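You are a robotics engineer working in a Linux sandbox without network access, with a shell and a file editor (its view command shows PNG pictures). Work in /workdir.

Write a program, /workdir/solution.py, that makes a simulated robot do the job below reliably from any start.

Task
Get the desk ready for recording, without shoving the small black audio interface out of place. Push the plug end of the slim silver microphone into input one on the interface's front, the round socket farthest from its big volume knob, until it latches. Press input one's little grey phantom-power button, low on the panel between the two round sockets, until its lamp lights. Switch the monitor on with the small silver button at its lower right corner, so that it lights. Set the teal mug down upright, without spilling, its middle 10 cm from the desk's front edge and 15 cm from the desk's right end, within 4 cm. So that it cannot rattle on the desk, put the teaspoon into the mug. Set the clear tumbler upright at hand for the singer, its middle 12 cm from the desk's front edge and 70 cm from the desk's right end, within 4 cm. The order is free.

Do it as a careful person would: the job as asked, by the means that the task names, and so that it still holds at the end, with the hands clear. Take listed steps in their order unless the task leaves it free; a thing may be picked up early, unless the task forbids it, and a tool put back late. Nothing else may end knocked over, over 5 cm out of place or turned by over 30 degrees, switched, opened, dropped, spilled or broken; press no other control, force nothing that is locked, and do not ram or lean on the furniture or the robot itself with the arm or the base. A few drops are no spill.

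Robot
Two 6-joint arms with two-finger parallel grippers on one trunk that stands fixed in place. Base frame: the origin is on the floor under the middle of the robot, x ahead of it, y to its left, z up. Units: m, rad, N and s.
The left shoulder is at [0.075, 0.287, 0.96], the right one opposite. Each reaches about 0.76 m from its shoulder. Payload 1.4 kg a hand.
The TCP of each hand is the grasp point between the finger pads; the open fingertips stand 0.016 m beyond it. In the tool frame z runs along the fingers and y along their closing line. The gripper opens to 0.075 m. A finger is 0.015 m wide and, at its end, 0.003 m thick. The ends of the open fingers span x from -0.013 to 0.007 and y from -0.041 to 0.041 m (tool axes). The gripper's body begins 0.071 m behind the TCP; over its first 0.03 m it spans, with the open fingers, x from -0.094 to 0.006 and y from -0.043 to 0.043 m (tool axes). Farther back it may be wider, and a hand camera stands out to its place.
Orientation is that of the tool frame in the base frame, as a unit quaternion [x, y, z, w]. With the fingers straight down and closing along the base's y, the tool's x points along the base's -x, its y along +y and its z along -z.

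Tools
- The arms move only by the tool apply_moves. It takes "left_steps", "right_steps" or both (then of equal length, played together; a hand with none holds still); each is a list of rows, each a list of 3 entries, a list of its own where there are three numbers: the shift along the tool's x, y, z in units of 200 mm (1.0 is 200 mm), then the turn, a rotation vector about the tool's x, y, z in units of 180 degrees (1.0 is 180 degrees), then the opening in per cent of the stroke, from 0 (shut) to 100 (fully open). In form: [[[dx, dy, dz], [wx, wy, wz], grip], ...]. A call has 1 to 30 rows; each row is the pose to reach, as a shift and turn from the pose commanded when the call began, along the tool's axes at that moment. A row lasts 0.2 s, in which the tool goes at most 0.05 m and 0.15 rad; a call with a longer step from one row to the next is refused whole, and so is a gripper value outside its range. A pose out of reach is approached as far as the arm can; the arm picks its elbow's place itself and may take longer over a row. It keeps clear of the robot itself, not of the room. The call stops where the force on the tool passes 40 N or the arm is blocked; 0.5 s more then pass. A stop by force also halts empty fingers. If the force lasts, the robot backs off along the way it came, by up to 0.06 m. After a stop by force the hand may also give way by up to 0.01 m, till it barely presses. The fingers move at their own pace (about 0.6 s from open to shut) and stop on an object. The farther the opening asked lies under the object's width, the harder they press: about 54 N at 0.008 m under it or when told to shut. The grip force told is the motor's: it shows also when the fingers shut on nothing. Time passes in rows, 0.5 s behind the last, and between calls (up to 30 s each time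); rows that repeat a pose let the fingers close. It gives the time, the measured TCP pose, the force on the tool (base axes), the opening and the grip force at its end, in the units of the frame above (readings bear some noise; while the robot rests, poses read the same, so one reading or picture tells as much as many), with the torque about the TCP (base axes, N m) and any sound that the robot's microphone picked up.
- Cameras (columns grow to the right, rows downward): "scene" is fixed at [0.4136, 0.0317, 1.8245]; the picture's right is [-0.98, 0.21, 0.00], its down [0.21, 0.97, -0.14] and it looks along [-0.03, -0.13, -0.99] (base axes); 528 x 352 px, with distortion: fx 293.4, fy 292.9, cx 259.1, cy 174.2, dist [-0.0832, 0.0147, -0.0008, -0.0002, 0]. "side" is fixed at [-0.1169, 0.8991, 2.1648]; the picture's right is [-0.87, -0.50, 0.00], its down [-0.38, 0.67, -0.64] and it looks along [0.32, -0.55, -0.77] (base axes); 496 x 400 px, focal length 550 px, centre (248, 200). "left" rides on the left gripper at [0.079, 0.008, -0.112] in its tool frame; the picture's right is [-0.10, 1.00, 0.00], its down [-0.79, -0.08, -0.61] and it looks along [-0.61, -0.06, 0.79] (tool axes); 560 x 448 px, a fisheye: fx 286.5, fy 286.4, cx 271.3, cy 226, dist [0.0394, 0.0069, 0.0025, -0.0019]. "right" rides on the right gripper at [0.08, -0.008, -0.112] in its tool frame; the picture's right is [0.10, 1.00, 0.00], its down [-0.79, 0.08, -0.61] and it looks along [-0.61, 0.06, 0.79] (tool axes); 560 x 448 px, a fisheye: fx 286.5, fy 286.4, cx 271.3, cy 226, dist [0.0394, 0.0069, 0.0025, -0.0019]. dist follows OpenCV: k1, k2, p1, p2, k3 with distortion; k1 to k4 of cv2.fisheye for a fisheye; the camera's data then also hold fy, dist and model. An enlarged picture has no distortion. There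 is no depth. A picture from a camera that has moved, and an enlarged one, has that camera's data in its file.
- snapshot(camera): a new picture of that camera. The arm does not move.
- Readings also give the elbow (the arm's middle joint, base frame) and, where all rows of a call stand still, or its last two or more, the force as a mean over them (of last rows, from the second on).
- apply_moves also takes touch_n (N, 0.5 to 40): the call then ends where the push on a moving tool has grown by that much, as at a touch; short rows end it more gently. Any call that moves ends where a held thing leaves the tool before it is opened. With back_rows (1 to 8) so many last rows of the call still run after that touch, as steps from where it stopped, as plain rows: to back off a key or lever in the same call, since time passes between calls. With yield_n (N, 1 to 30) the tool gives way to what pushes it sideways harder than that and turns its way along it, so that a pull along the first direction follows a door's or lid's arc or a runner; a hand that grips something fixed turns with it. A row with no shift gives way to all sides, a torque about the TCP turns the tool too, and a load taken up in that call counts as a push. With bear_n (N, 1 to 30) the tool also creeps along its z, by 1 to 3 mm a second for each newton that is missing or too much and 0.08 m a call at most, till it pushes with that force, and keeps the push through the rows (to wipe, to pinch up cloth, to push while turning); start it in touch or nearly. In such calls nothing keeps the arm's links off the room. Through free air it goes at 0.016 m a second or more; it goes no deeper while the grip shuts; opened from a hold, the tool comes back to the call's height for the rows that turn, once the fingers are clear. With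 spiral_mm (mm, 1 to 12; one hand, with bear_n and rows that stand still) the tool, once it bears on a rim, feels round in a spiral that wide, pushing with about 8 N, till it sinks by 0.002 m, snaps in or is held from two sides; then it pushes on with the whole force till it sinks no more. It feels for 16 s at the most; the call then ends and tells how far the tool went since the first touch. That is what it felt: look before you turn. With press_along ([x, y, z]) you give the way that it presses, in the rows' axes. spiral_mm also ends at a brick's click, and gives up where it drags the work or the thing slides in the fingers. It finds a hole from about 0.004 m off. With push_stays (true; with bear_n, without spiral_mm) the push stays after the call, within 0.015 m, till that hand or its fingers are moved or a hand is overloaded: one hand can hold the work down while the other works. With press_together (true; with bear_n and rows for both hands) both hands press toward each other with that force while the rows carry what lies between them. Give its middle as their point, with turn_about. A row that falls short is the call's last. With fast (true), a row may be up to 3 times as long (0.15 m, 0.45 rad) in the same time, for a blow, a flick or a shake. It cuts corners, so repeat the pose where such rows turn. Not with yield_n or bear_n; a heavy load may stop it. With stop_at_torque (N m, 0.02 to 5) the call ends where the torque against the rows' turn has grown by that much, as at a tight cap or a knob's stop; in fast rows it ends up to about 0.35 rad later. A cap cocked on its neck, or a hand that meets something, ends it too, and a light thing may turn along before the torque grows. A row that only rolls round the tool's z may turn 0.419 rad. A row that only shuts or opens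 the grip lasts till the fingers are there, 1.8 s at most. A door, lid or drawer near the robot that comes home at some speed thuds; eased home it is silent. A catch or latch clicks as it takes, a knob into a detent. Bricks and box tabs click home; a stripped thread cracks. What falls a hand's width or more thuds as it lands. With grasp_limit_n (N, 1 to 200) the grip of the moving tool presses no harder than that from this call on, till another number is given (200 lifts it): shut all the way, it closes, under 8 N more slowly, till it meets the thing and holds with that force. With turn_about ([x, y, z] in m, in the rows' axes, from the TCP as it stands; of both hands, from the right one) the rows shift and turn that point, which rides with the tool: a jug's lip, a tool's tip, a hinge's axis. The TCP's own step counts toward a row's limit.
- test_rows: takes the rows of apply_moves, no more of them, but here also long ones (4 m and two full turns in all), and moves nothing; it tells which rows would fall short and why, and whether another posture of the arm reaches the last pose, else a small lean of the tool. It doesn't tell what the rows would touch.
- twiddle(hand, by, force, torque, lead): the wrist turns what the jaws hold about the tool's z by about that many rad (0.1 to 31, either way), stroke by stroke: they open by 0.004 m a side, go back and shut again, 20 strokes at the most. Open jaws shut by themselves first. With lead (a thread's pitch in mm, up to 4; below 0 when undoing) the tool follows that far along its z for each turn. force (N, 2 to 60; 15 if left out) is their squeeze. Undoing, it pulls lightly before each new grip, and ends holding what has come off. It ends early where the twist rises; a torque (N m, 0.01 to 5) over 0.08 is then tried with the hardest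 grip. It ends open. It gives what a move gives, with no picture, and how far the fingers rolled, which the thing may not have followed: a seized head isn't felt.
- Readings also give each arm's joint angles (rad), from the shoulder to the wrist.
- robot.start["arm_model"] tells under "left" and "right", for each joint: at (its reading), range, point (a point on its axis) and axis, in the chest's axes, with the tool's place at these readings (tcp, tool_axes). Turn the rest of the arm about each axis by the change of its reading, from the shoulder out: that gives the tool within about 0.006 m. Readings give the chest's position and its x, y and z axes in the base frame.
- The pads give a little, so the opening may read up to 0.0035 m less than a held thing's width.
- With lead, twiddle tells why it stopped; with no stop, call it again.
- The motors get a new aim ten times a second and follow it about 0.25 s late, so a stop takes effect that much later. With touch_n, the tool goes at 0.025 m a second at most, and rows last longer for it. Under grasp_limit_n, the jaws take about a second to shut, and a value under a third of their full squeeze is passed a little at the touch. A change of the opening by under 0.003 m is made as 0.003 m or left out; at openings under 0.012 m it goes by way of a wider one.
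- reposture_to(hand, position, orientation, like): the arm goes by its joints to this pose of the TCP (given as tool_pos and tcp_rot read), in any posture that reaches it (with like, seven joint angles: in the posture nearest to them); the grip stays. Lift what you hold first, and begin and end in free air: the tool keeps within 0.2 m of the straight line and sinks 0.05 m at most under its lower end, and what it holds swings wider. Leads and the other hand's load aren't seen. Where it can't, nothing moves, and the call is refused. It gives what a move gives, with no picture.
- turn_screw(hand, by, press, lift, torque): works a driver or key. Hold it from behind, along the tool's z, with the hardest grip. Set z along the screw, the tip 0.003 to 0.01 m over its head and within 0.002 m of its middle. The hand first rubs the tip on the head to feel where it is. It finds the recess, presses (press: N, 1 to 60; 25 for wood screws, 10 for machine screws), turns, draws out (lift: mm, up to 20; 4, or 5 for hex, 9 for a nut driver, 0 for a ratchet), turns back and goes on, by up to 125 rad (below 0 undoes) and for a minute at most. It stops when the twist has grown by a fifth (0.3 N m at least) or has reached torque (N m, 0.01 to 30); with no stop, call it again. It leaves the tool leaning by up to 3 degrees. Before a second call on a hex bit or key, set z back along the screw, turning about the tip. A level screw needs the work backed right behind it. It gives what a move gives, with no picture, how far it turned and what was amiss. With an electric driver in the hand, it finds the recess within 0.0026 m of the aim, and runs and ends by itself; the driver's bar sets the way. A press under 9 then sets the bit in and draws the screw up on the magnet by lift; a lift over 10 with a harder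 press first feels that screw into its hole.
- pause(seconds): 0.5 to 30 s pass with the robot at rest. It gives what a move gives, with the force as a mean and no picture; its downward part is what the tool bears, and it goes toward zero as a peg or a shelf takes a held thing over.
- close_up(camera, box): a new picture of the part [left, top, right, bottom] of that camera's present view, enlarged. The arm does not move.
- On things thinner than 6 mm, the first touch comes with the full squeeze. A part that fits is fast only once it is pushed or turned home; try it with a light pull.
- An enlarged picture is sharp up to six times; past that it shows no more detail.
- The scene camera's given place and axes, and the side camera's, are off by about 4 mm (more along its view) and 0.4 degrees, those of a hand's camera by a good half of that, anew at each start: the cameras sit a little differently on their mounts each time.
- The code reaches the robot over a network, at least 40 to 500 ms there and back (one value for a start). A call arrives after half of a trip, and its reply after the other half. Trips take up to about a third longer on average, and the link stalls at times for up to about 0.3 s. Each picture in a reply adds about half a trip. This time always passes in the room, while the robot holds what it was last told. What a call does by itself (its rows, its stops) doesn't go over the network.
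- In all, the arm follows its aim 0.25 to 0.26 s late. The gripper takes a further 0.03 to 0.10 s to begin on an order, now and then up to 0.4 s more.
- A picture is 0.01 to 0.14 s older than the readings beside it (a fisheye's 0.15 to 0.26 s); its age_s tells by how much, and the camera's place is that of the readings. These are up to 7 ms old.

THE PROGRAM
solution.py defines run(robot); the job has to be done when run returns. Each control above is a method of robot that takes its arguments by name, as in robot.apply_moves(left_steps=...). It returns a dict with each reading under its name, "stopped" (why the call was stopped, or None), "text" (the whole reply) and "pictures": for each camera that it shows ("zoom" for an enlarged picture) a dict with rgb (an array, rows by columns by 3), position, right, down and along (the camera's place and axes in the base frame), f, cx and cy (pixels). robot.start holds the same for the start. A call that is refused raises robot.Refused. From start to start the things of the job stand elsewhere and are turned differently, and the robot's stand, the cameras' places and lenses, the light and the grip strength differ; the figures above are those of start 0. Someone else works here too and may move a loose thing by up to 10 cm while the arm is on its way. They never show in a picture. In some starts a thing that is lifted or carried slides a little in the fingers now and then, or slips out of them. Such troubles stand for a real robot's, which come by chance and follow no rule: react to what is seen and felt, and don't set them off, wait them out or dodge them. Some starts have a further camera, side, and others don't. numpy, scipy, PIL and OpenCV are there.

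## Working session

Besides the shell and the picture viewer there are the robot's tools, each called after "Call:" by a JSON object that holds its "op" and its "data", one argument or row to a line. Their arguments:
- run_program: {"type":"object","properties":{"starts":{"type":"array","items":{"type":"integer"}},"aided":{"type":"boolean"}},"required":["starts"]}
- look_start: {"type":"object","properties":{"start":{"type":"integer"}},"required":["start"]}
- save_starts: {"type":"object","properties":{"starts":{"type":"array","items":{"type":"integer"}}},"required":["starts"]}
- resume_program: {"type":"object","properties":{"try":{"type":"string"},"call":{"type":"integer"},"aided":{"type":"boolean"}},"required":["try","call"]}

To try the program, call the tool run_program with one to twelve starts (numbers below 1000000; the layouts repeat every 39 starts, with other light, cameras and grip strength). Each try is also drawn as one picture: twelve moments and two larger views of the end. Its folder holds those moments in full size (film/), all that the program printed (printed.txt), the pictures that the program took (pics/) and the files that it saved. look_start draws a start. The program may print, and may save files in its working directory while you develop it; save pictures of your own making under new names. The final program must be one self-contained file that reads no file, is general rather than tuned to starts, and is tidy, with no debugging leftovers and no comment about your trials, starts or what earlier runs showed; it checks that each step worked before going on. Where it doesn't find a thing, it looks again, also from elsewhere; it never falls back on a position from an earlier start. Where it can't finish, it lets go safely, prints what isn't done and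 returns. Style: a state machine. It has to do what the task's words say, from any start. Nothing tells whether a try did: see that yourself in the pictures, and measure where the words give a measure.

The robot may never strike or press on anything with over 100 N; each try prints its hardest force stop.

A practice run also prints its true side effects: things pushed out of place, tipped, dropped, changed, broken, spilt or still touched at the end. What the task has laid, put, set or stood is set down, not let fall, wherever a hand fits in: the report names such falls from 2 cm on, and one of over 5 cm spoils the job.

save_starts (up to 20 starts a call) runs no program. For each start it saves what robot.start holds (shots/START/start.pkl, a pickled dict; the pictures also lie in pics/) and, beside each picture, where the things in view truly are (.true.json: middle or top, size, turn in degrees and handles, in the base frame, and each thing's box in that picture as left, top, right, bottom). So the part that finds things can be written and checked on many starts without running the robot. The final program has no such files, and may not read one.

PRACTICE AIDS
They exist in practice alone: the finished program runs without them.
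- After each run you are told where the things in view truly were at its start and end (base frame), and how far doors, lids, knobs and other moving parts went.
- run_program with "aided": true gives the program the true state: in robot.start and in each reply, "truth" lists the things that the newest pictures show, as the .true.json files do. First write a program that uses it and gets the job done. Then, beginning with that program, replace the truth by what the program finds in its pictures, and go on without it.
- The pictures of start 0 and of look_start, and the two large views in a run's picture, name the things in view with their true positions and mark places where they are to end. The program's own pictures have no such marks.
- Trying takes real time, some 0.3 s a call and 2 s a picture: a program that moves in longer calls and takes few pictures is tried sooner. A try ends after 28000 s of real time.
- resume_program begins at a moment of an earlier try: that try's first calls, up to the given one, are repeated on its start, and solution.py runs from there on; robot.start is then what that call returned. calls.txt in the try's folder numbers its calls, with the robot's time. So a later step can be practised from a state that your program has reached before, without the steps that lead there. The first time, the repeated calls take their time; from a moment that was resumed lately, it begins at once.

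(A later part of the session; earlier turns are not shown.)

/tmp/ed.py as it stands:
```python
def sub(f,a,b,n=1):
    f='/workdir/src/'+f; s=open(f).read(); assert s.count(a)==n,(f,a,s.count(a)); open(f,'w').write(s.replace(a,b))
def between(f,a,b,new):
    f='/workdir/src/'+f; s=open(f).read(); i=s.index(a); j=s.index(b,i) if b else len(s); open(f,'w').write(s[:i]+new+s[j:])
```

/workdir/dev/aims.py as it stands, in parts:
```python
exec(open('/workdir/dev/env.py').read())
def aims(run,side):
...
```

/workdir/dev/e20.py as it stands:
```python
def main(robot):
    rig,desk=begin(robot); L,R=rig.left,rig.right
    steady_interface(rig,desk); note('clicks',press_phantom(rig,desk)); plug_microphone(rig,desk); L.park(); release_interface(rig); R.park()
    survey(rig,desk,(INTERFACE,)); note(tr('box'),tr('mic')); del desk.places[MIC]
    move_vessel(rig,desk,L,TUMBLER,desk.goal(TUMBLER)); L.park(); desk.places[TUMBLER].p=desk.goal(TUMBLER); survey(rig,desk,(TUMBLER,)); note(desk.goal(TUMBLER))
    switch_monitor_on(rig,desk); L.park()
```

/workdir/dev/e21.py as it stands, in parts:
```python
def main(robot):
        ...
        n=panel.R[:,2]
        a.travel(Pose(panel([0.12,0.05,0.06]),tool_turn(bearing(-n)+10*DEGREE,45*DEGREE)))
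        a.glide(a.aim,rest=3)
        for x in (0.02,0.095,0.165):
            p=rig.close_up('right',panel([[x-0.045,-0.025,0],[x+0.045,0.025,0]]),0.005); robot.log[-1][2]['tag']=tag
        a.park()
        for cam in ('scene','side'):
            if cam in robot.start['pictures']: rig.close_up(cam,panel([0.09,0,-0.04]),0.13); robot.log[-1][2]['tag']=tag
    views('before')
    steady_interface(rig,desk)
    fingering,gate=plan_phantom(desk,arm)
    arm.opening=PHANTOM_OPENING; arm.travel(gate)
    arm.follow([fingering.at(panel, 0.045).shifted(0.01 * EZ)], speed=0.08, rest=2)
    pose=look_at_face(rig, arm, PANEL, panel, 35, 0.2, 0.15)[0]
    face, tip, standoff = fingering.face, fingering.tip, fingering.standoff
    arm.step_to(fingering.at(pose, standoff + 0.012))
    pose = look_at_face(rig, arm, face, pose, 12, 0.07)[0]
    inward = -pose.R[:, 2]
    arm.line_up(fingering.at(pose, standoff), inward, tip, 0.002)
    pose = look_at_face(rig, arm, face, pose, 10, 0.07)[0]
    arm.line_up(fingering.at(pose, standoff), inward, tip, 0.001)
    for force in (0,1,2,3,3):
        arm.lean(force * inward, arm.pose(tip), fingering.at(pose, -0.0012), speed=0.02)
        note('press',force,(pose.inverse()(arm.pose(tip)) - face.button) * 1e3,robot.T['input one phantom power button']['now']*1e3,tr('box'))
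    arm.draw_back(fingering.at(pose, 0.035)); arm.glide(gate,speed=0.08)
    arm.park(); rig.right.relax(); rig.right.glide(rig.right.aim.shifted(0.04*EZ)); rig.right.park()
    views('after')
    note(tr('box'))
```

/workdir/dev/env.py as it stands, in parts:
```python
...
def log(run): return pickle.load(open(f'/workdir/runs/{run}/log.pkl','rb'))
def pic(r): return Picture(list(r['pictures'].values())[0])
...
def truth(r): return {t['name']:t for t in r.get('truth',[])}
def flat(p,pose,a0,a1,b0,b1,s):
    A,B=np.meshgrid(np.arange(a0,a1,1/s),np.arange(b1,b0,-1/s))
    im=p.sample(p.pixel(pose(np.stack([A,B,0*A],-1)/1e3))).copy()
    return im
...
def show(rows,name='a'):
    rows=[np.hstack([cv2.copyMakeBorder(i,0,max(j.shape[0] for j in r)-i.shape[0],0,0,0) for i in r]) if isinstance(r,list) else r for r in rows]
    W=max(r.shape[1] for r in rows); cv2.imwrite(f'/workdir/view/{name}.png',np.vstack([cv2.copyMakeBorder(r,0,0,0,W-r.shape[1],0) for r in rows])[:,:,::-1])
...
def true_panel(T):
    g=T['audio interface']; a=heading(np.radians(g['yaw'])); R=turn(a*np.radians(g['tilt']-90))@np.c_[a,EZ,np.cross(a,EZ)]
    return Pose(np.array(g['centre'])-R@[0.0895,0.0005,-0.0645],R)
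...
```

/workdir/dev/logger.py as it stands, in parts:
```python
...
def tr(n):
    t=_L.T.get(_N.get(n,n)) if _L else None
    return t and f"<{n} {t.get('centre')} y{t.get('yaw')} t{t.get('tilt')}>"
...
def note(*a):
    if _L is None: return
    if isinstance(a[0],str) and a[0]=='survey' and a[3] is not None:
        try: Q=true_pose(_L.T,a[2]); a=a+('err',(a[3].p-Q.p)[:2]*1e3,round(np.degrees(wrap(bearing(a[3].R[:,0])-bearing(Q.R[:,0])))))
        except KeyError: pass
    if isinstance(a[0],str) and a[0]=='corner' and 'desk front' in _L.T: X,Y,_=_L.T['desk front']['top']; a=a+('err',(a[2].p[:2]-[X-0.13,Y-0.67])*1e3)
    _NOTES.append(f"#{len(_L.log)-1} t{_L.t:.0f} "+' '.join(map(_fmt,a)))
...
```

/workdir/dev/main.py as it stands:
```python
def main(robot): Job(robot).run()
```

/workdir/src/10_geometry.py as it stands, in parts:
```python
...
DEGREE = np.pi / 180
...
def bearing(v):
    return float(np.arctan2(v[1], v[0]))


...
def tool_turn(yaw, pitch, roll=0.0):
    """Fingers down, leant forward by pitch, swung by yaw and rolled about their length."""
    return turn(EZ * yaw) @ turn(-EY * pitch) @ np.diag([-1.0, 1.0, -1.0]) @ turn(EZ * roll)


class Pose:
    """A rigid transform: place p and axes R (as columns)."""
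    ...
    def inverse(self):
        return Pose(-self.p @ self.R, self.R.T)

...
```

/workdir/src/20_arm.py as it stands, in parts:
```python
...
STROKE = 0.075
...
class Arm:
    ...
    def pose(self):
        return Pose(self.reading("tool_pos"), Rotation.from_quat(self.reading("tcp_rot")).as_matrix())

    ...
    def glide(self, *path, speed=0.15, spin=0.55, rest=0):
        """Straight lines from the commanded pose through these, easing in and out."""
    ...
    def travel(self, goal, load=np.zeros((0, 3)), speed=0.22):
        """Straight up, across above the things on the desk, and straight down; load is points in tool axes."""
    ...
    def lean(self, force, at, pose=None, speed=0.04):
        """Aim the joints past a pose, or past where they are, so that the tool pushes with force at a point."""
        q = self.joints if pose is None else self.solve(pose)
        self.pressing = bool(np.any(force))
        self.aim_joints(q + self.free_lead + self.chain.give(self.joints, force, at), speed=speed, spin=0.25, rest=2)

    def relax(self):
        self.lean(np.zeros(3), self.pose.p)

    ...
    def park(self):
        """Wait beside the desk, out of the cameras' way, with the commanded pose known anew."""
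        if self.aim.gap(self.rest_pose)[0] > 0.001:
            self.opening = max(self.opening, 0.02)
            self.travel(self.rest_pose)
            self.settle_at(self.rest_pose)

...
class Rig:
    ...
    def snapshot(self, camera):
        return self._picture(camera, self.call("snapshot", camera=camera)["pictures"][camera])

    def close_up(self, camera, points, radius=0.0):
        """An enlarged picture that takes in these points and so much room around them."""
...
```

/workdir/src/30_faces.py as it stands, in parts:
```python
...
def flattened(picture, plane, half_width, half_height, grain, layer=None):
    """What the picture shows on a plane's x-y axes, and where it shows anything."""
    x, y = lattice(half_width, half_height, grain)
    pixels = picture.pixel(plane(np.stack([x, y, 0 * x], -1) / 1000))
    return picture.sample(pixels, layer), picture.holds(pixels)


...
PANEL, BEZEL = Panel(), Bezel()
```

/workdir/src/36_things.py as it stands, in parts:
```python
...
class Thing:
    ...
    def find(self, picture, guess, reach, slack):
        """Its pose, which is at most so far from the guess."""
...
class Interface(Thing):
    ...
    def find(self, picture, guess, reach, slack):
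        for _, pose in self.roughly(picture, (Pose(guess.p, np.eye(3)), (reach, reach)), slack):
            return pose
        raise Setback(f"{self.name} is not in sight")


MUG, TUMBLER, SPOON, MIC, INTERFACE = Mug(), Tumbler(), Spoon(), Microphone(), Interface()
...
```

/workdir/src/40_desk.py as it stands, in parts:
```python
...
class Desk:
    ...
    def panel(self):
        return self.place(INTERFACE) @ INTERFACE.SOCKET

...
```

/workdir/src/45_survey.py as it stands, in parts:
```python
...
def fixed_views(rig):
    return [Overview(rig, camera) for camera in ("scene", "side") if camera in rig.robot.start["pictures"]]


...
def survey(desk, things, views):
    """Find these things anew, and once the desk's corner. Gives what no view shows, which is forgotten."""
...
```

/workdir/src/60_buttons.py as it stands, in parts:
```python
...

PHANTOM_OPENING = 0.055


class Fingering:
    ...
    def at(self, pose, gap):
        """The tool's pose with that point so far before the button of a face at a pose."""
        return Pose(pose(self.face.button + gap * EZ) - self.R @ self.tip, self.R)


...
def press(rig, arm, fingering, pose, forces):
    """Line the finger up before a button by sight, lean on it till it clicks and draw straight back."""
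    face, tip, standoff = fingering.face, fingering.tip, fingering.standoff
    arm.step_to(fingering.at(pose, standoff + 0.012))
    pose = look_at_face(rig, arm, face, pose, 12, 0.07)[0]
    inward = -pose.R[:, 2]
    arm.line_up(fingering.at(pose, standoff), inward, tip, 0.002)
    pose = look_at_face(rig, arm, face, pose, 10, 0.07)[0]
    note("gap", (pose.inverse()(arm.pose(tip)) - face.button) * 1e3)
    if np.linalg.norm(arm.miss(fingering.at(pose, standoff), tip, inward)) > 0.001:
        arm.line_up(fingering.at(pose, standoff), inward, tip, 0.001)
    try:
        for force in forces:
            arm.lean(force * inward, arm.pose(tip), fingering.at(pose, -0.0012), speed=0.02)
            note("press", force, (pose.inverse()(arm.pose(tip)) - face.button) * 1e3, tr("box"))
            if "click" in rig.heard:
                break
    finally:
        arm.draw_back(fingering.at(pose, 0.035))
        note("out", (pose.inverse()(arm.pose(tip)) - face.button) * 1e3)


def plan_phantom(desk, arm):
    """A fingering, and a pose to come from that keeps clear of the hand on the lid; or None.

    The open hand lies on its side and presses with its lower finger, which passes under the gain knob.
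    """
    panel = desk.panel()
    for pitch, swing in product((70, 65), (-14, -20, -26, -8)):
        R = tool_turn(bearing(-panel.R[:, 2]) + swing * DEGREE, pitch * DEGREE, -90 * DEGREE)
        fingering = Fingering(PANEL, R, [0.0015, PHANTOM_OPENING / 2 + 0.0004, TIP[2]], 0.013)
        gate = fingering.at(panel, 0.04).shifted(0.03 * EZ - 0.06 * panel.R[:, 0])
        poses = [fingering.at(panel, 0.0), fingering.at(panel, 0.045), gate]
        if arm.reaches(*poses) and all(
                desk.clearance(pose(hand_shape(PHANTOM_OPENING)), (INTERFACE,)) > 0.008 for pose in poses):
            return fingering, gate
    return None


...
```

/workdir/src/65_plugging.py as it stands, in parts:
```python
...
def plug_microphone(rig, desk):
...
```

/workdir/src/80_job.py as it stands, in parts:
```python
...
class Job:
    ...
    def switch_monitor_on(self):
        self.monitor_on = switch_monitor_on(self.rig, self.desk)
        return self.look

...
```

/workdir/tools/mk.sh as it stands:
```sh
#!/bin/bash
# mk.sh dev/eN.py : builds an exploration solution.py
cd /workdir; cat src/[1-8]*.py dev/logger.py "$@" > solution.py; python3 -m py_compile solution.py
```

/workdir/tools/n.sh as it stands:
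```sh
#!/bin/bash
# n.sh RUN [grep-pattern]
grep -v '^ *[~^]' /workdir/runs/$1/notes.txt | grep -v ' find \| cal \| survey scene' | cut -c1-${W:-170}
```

View /workdir/view/a.png

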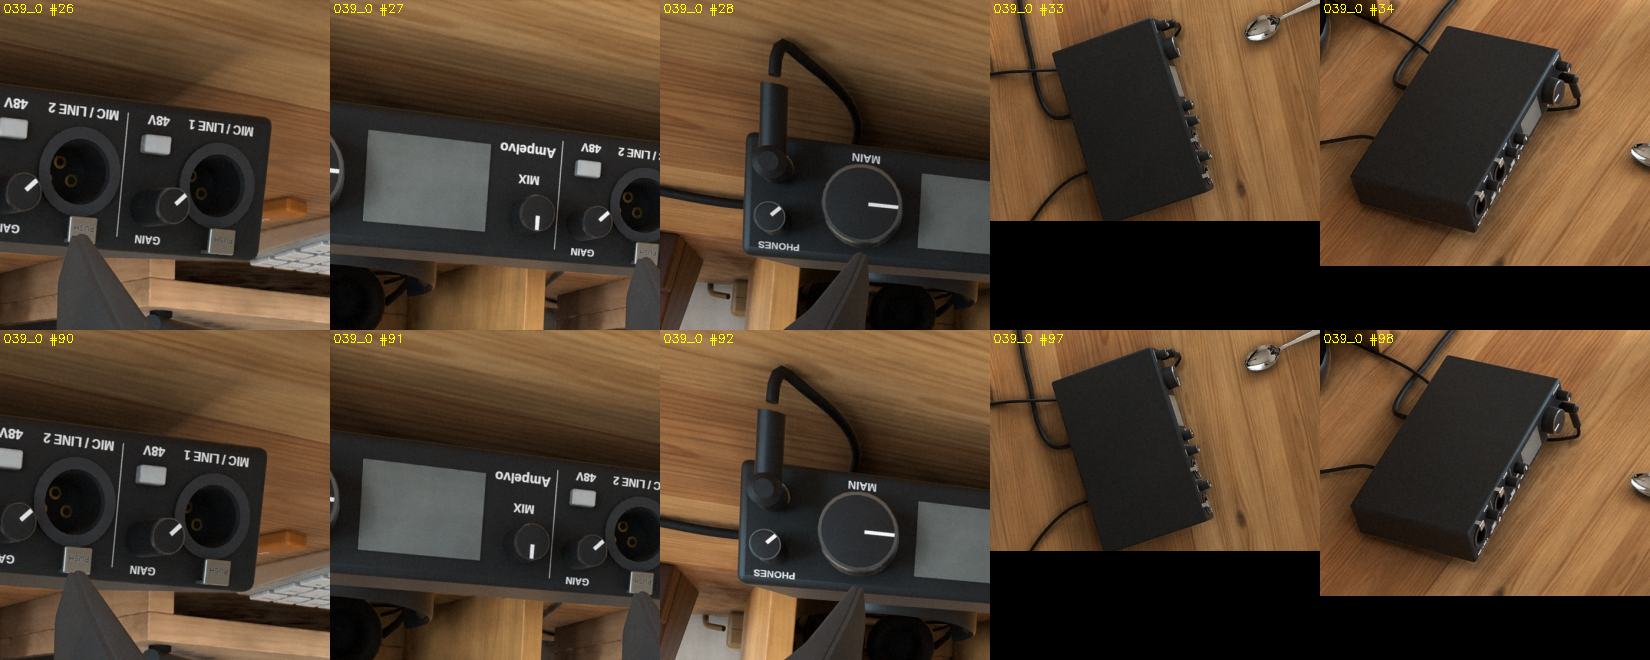

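```bash
cd /workdir; python3 - <<'E'
s=open('dev/e21.py').read()
s=s.replace("    views('before')\n","    note('monitor',switch_monitor_on(rig,desk)); arm.park()\n")
s=s.replace("    arm.park(); rig.right.relax()","    plug_microphone(rig,desk)\n    arm.park(); rig.right.relax()")
s=s.replace("    views('after')\n","""    survey(desk,[INTERFACE],fixed_views(rig))
    def views():
        a=rig.right; a.opening=STROKE; n=panel.R[:,2]
        a.travel(Pose(panel([0.12,0.06,0.07]),tool_turn(bearing(-n)+10*DEGREE,45*DEGREE)))
        a.glide(a.aim,rest=3)
        for x in (0.02,0.095,0.165): rig.close_up('right',panel([[x-0.045,-0.03,0],[x+0.045,0.025,0]]),0.005)
        for cam in ('scene','side'): rig.close_up(cam,panel([0.06,0,0.02]),0.15)
        a.park()
        rig.snapshot('side')
    views()
""")
open('dev/e22.py','w').write(s)
E
tools/mk.sh dev/e22.py
```

```text
(no output)
```

Call:
{"op": "run_program", "data": {
  "starts": [0],
  "aided": true
}}

```text
start 0: the program ran to its end; ended at 253 s after 143 calls; force stops 0; side effects: none; picture: runs/040_start0/film.png
truly, at the start (base frame, m): audio interface middle [0.555, -0.057, 0.761], turned -84.0 degrees; mug middle [0.394, -0.339, 0.775], turned 103.0 degrees; desk front top [0.385, 0.25, 0.728], turned -90.0 degrees; teaspoon middle [0.336, -0.147, 0.735], turned 14.0 degrees; tumbler middle [0.449, 0.307, 0.774], turned -91.0 degrees; condenser microphone middle [0.332, 0.2, 0.738], turned -90.0 degrees; input one gain knob middle [0.48, 0.003, 0.78], turned to 0.0 degrees (shut 0.0, open 270.0); input two gain knob middle [0.484, -0.04, 0.781], turned to 0.0 degrees (shut 0.0, open 270.0); monitor mix knob middle [0.487, -0.059, 0.78], turned to 135.0 degrees (shut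 0.0, open 270.0); main volume knob middle [0.492, -0.129, 0.776], turned to 45.0 degrees (shut 0.0, open 270.0); memory card middle [0.546, 0.182, 0.729], turned -78.0 degrees; headphone volume knob middle [0.497, -0.158, 0.783], turned to 0.0 degrees (shut 0.0, open 270.0); headphone plug middle [0.502, -0.158, 0.755], turned -84.0 degrees
truly, at the end (base frame, m): audio interface middle [0.55, -0.055, 0.763], turned -85.0 degrees; input one phantom power button middle [0.478, 0.005, 0.746], slid to -0.0 (shut 0.0, open 0.002); mug middle [0.394, -0.339, 0.775], turned 103.0 degrees; desk front top [0.385, 0.25, 0.728], turned -90.0 degrees; teaspoon middle [0.336, -0.147, 0.735], turned 14.0 degrees; tumbler middle [0.449, 0.307, 0.774], turned -91.0 degrees
truly, parts that move: input one gain knob turns from 0 (shut) to 270 (open) degrees: 0 at the start, 0 to 0 on the way, 0 at the end; input two gain knob turns from 0 (shut) to 270 (open) degrees: 0 at the start, 0 to 0 on the way, 0 at the end; monitor mix knob turns from 0 (shut) to 270 (open) degrees: 135 at the start, 135 to 135 on the way, 135 at the end; main volume knob turns from 0 (shut) to 270 (open) degrees: 45 at the start, 45 to 45 on the way, 45 at the end; headphone volume knob turns from 0 (shut) to 270 (open) degrees: 0 at the start, 0 to 0 on the way, 0 at the end; monitor power button slides from 0 (shut) to 2 (open) mm: -0 at the start, -0 to 1.5 on the way, -0 at the end; enter key slides from 0 (shut) to 2 (open) mm: -0 at the start, -0 to -0 on the way, -0 at the end; keypad point key slides from 0 (shut) to 2 (open) mm: -0 at the start, -0 to -0 on the way, -0 at the end
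```

```bash
cd /workdir; W=200 tools/n.sh 040_start0 | grep 'press\|click\|Setb\|lamp\|snap\|monitor'; python3 tools/pics.py 3 400 040_start0:views
```

```text
#27 t44 lamp 62 165
#33 t54   ! click  ['glide', 'aim_joints', 'lean', 'press']
#33 t54 press 0 [ 0.626 0.243 -0.784] <box [0.555, -0.057, 0.761] y-84.0 t81>
#37 t60 lamp 155 183
#37 t60 monitor True
#69 t123   ! click  ['glide', 'aim_joints', 'lean', 'main']
#69 t123 press 0 [ 0.41  1.403 -0.178] 1.5 <box [0.55, -0.054, 0.762] y-84.0 t90>
#70 t125 press 1 [ 0.245 1.421 -0.578] 1.5 <box [0.55, -0.054, 0.762] y-84.0 t90>
#71 t126 press 2 [ 0.2 1.6 -1.2] 1.5 <box [0.55, -0.054, 0.762] y-84.0 t90>
#72 t128 press 3 [-0.  1.6 -1.7] 1.5 <box [0.55, -0.054, 0.762] y-84.0 t90>
#73 t129 press 3 [-0.  1.6 -1.7] 1.5 <box [0.55, -0.054, 0.762] y-84.0 t90>
#115 t200   ! snap  ['glide', 'aim_joints', 'lean', 'push']
6
```

View /workdir/view/a.png

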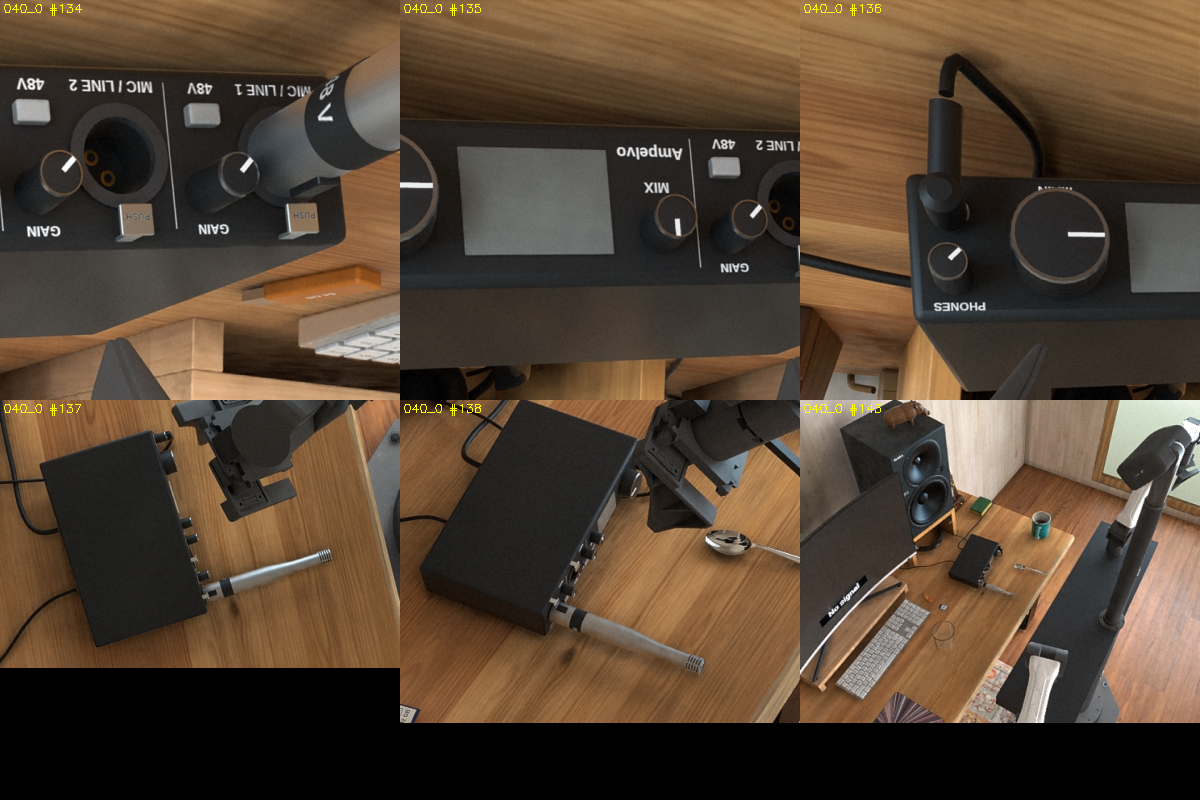

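```bash
cd /workdir; W=160 tools/n.sh 033_start1 | grep -v 'survey\|line' | tail -52; python3 - <<'E'
import pickle
L=pickle.load(open('/workdir/runs/033_start1/log.pkl','rb'))
for i,(n,k,r) in enumerate(L):
    if i>50 and r.get('time'):
        t=[t['now']*1e3 for t in r.get('truth',[]) if t['name']=='monitor power button']
        if (t and t[0]>0.05) or r.get('heard'): print(i,r['time'],t,r.get('heard'),end=' | ')
E
```

```text
#81 t125   out 0.006 click click click, click, click click -0
#82 t126   out 0.008 click click click, click, click click -0
#83 t127   out 0.01 click click click, click, click click -0
#84 t129 out [ -4.6 -16.3 28.9] click click click, click, click click
#85 t129 lamp [213.7 207.1 212.6] [227.4 227. 235.6]
#87 t133   miss [-0.158 0.514 -0.483]
#89 t137   miss [ 0. -0.6 1.9]
#91 t140   miss [-0.158 0.214 -1.483]
#92 t142 in 0 [ 0.554 -0.415 -0.208]  -0
#93 t144   out 0  -0
#94 t145   out 0.002  -0
#95 t146   out 0.004  -0
#96 t147   out 0.006  -0
#97 t148   out 0.008  -0
#98 t149   out 0.01  -0
#99 t151 out [ -4. -17.4 29.2] 
#100 t151 lamp [223. 215.5 220.7] [235.8 235.4 242.5]
#102 t154   miss [0.443 0.314 0.917]
#104 t158   miss [-0.458 1.314 -0.683]
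#106 t162   miss [ 0.043 -1.086 1.317]
#107 t164 in 0 [ 1.23 -1.498 0.388]  -0
#108 t165   out 0  -0
#109 t166   out 0.002  -0
#110 t168   out 0.004  -0
#111 t169   out 0.006  -0
#112 t170   out 0.008  -0
#113 t171   out 0.01  -0
#114 t173 out [ -4.7 -18.3 29.1] 
#115 t173 lamp [221.4 214.8 220.9] [226.5 226.5 235.7]
#117 t176   miss [-0.058 -0.586 -1.183]
#119 t180   miss [0.043 0.314 0.617]
#120 t182 in 0.5 [-0.063 0.529 -0.919]  -0
#121 t184 out [ -4.6 -18.5 29.9] 
#122 t184 lamp [209.2 203.1 208.2] [225.2 225. 233.8]
#124 t188   miss [-0.158 -0.486 -0.183]
#125 t190   ! click  ['push', 'monitor', 'main', 'run']
#125 t190 in 2 [-0.4 -0.4 -1.9] click -0
#126 t192 out [ -5.8 -20.5 30.2] click
#127 t192 lamp [197.6 192.2 198. ] [212.2 212.3 222.7]
#129 t196   miss [ 0.443 -0.386 -0.883]
#131 t199   miss [0. 0.6 1.6]
#133 t203   miss [ 0.142 -0.486 0.717]
#134 t205 in 0 [-0.4 -2.5 -0.2]  -0
#135 t206   out 0  -0
#136 t208   out 0.002  -0
#137 t209   out 0.004  -0
#138 t210   out 0.006  -0
#139 t211   out 0.008  -0
#140 t212   out 0.01  -0
#141 t214 out [ -5.4 -18.8 29.4] 
#142 t214 lamp [202.7 196.3 200.5] [138.2 138.5 155.9]
#147 t225 end real 392 cpu 5.68
56 90.4 [0.9] click | 57 92.2 [-0.0] click, click, click | 62 100.1 [] click, click, click | 66 106.3 [] click | 69 109.6 [] click, click | 77 120.8 [] click | 78 121.9 [] click | 79 123.0 [] click, click, click | 80 124.0 [] click | 125 190.3 [] click | 
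```

```bash
cd /workdir; cat > /tmp/t4.py <<'E'
exec(open('/workdir/dev/env.py').read())
rows=[]
for run,idx in (('039_start0',(26,90)),('040_start0',(134,))):
    L=log(run)
    for i in idx:
        T={}
        for n,k,r in L[:i+1]: T.update(truth(r))
        p=pic(L[i][2]); P=true_panel(T)
        try: P=PANEL.find(p,P,30,0.15,0.15)
        except Setback as e: print('no'); continue
        f=flat(p,P,-18,75,-22,22,6); rows.append([f,np.clip((f.astype(float)-15)*5,0,255).astype(np.uint8)])
        for a in (21.04,64.04):
            g=flattened(p,Pose(P([a/1000,-0.00933,0.0024]),P.R),2.5,1.5,5)[0]; print(run,i,a,g.reshape(-1,3).mean(0).round(1))
show(rows)
E
python3 /tmp/t4.py
```

```text
039_start0 26 21.04 [163.1 164.8 164.7]
039_start0 26 64.04 [171.2 173.  173.2]
039_start0 90 21.04 [155.8 157.6 157.5]
039_start0 90 64.04 [164.2 165.8 166.1]
040_start0 134 21.04 [141.5 140.  138.2]
040_start0 134 64.04 [176.9 176.3 175.1]
```

View /workdir/view/a.png

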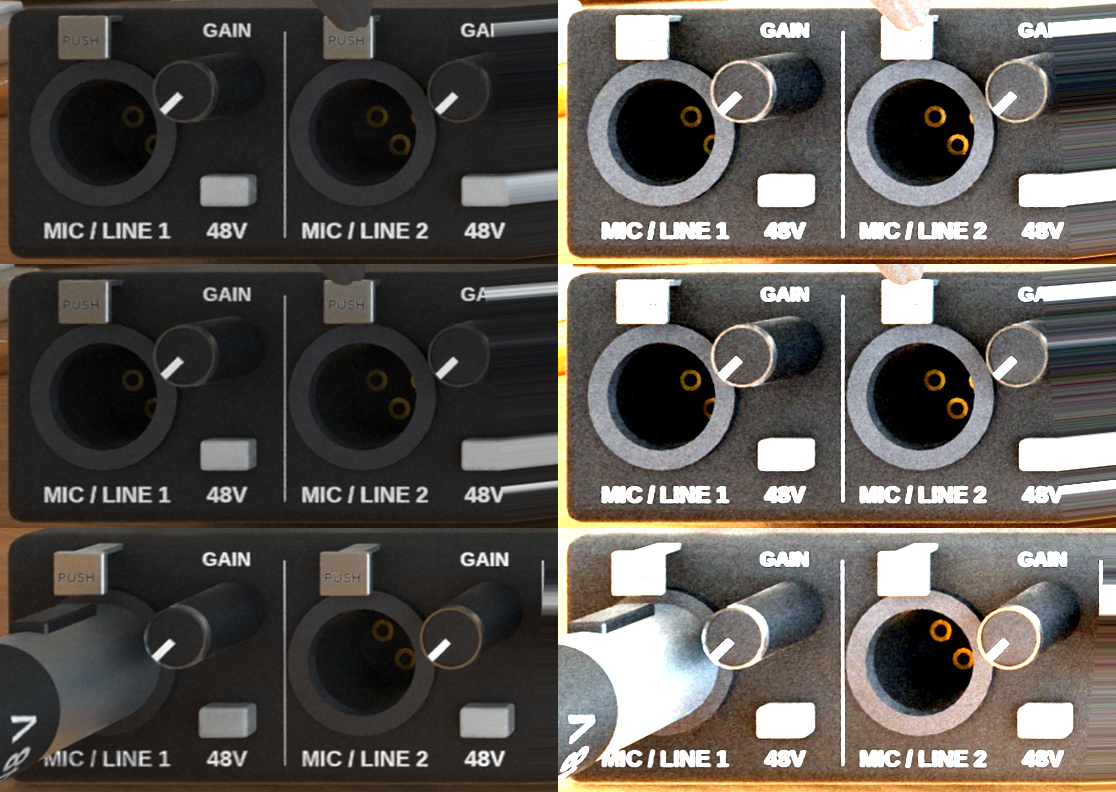

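```bash
cd /workdir
python3 - <<'E'
exec(open('/tmp/ed.py').read())
sub('60_buttons.py','''    try:
        for force in forces:
            arm.lean(force * inward, arm.pose(tip), fingering.at(pose, -0.0012), speed=0.02)
            note("press", force, (pose.inverse()(arm.pose(tip)) - face.button) * 1e3, tr("box"))
            if "click" in rig.heard:
                break
    finally:
''','''
    def push(force):
        arm.lean(force * inward, arm.pose(tip), fingering.at(pose, -0.0012), speed=0.02)
        note("press", force, (pose.inverse()(arm.pose(tip)) - face.button) * 1e3, tr("box"))

    try:
        for force in forces:
            push(force)
            if "click" in rig.heard:
                for more in PAST_THE_CLICK:
                    push(force + more)
                break
    finally:
''')
sub('60_buttons.py','''PHANTOM_OPENING = 0.055
''','''PHANTOM_OPENING = 0.055
PAST_THE_CLICK = (1.0, 2.0)                       # N more, which take a button to the end of its travel
''')
sub('60_buttons.py','lean on it till it clicks and draw straight back','press it home and draw straight back')
sub('60_buttons.py','PHANTOM_OPENING / 2 + 0.0004','PHANTOM_OPENING / 2 - 0.0003')
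E
for s in 52 51; do echo "=== $s"; W=130 tools/n.sh 037_start$s | grep -v '  line\|survey\|  aim\| == \(look\|choose\)\|realign\|lean\|pic'; done
```

```text
=== 52
#0 t0 == prepare
#18 t25 corner scene [ 0.254 -0.413  0.728]y0
#22 t25 == put_spoon_in_mug
#33 t60 touch [-0.5 -1.5 2.5] [ 2.6 -5.3 -3.4]
#37 t66 held teaspoon 0.558 [ 1.6 0. -1.9] [-3. 1. -1.] 0.0059
#57 t94 == put_spoon_in_mug
#69 t123 touch [-0.289 0.191 -0.954] [-4.6 -1.4 0.1]
#73 t128 held teaspoon 0.575 [-0.2 -0.5 -1.7] [-0. -1. 1.] 0.007
#81 t142 held teaspoon 0.514 [ 1.365 0.353 -0.014] [ 7. 1. -1.] 0.007
#86 t152 dip [ 0.1 3.6 -0.7] [-4.7 -1.7 -0.2]  None
#88 t157 == check_spoon
#92 t163 in mug 6.23 None
#99 t171 == set_mug
#106 t189 pinch [0.86 0.077 0.957] [ 5.3 -3.6 1.6]
#108 t191 held mug 0.754 [1.163 1.035 1.475] [-1. 0. -0.] 0.0052
#113 t202 held mug 0.746 [-0.072 0.092 -1.371] [ 2. 0. -0.] 0.0052
#115 t208 down [-4.4 -1.3 -0.7]
#117 t212 == check_spoon
#121 t217 in mug 0.0524 None
#128 t226 == switch_phantom_on
#139 t252 touch [ 8.1 1.2 11.8]
#141 t257 hold [ 2.8 13.  3.8] None
#150 t276 gap [ 0.3 -0.1 14.8]
#151 t279 press 0 [-0.  1.9 -0.6] None
#152 t281 out [-2.4 -0.2 34.9]
#154 t284 == plug_in
#158 t294 mic [ 0.4 -0.9 -4.7] [11.8 0.8 -0. ]
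#162 t304 grip [ 1.404 -0.04 -0.193] [11.  1.1 -0. ]
#165 t307 held microphone 0.9 [ 1.6 -0.9 -0.1] [-1. -1. 1.] 0.0182
#167 t312 plug [-18.9 22.3 29.9] [5. 0. 0.] 0.911 None
#169 t316 plug [-0.3 0.4 21.6] [ 1. 0. -0.] 0.942 None
#176 t329 plug [-4.4 -0.6 5.3] [ 0. 0. -1.] 0.937 None
#182 t340 plug [-0.4 0.4 -5.9] [-3. -2. -1.] 0.927 None
#183 t343 push 4
#184 t343 plug [-0.3 0.3 -9.5] [-5. 0. -1.] 0.951 None
#184 t343 slid 0.253
#185 t346 push 5
#202 t381 == set_tumbler
#209 t398 pinch [-3. -0.1 -1. ] [-4.4 -5. -2. ]
#211 t400 held tumbler 0.742 [ 0.105 -0.883 -0.772] [0. 1. 0.] 0.005
#216 t411 held tumbler 0.808 [-0.262 -0.088 -0.496] [-1. 0. 0.] 0.005
#218 t416 down [-1.9 0. -0.1]
#227 t429 == switch_monitor_on
#230 t438 bezel [471.7 557.2 131. ]
#232 t443 bezel [477.7 554.8 132.1]
#232 t443 lamp 53 156
#237 t450 gap [-0.7 -1.7 29.6]
#242 t463 press 0 [-0.38 0.19 -0.07] None
#243 t465 out [-0.8 -5.6 37. ]
#246 t469 lamp 147 166
#253 t480 == finish
#253 t480 end real 950 cpu 31.4
=== 51
#0 t0 == prepare
#18 t20 corner scene [ 0.305 -0.47   0.728]y1
#22 t20 == put_spoon_in_mug
#34 t48 touch [-0.829 -1.08 -0.015] [-0.9 2.2 0.6]
#38 t52 held teaspoon 0.573 [ 1.013 0.369 -0.007] [ 1. -2. 0.] 0.0074
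#46 t63 held teaspoon 0.74 [-0.073 -0.484 -0.612] [-4. 1. -1.] 0.0071
#51 t71 dip [ 0.6 1.7 -0.6] [ 9.5 -5.2 2.4]  None
#53 t75 == check_spoon
#56 t78 in mug 6.18 None
#63 t85 == set_mug
#70 t99 pinch [1.6 3.4 0.6] [ 1. -4.8 0.8]
#72 t100 held mug 0.762 [0.8 2.3 3.4] [-0. 1. -0.] 0.006
#77 t109 held mug 0.746 [-0.056 0.042 0.067] [-0. -0. 0.] 0.006
#79 t114 down [-5.4 -0.1 -0.6]
#81 t117 == check_spoon
#85 t121 in mug 6.23 None
#92 t128 == switch_phantom_on
#104 t148 touch [ 8.3 0.5 10.9]
#106 t153 hold [-5.3 17.6 0.7] None
#121 t180 gap [ 0.7 1.6 12.2]
#128 t193 press 0 [ 0.775 -0.336 -0.057] None
#129 t196 out [-3.8 -3. 34.3]
#131 t198 == plug_in
#135 t206 mic [ 5.8 9.1 -7.2] [ 8.9 2.5 -2.1]
#139 t214 grip [ 1.9 0.2 -0.7] [11.2 2.5 -2.2]
#142 t217 held microphone 0.776 [ 2.5 -1. -0.7] [-2. -1. 1.] 0.0184
#144 t221 plug [-14.3 23.3 41.9] [ 4. -2. 4.] 0.882 None
#146 t224 plug [ 1.8 -0.7 24.1] [1. 0. 0.] 0.874 None
#149 t228 plug [ 0.4 -0.2 3.8] [-1. 0. -0.] 0.863 None
#153 t233 plug [-0.4 0.2 -9.9] [-0. -1. -0.] 0.863 None
#154 t235 push 4
#171 t266 == set_tumbler
#178 t279 pinch [ 0.428 -0.458 -0.111] [ 1.6 -0.4 -5. ]
#180 t280 held tumbler 0.742 [-0.4 -1.6 0.6] [-0. 2. -0.] 0.0053
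#185 t289 held tumbler 0.742 [-0.142 0.235 -0.156] [-0. -0. -0.] 0.0053
#187 t294 down [-3.9 -0.1 0.2]
#196 t304 == switch_monitor_on
#199 t312 bezel [461.1 550. 120.7]
#201 t316 bezel [472.9 553.3 126.3]
#201 t316 lamp 55 158
#206 t322 gap [ 1. -0.6 26.7]
#219 t346 press 0 [ 0.3 1.8 -1.4] None
#220 t348 out [-1.6 -4.2 34.3]
#223 t352 lamp 148 162
#230 t361 == finish
#230 t361 end real 746 cpu 25
```

```bash
cd /workdir; tools/mk.sh dev/main.py
```

```text
(no output)
```

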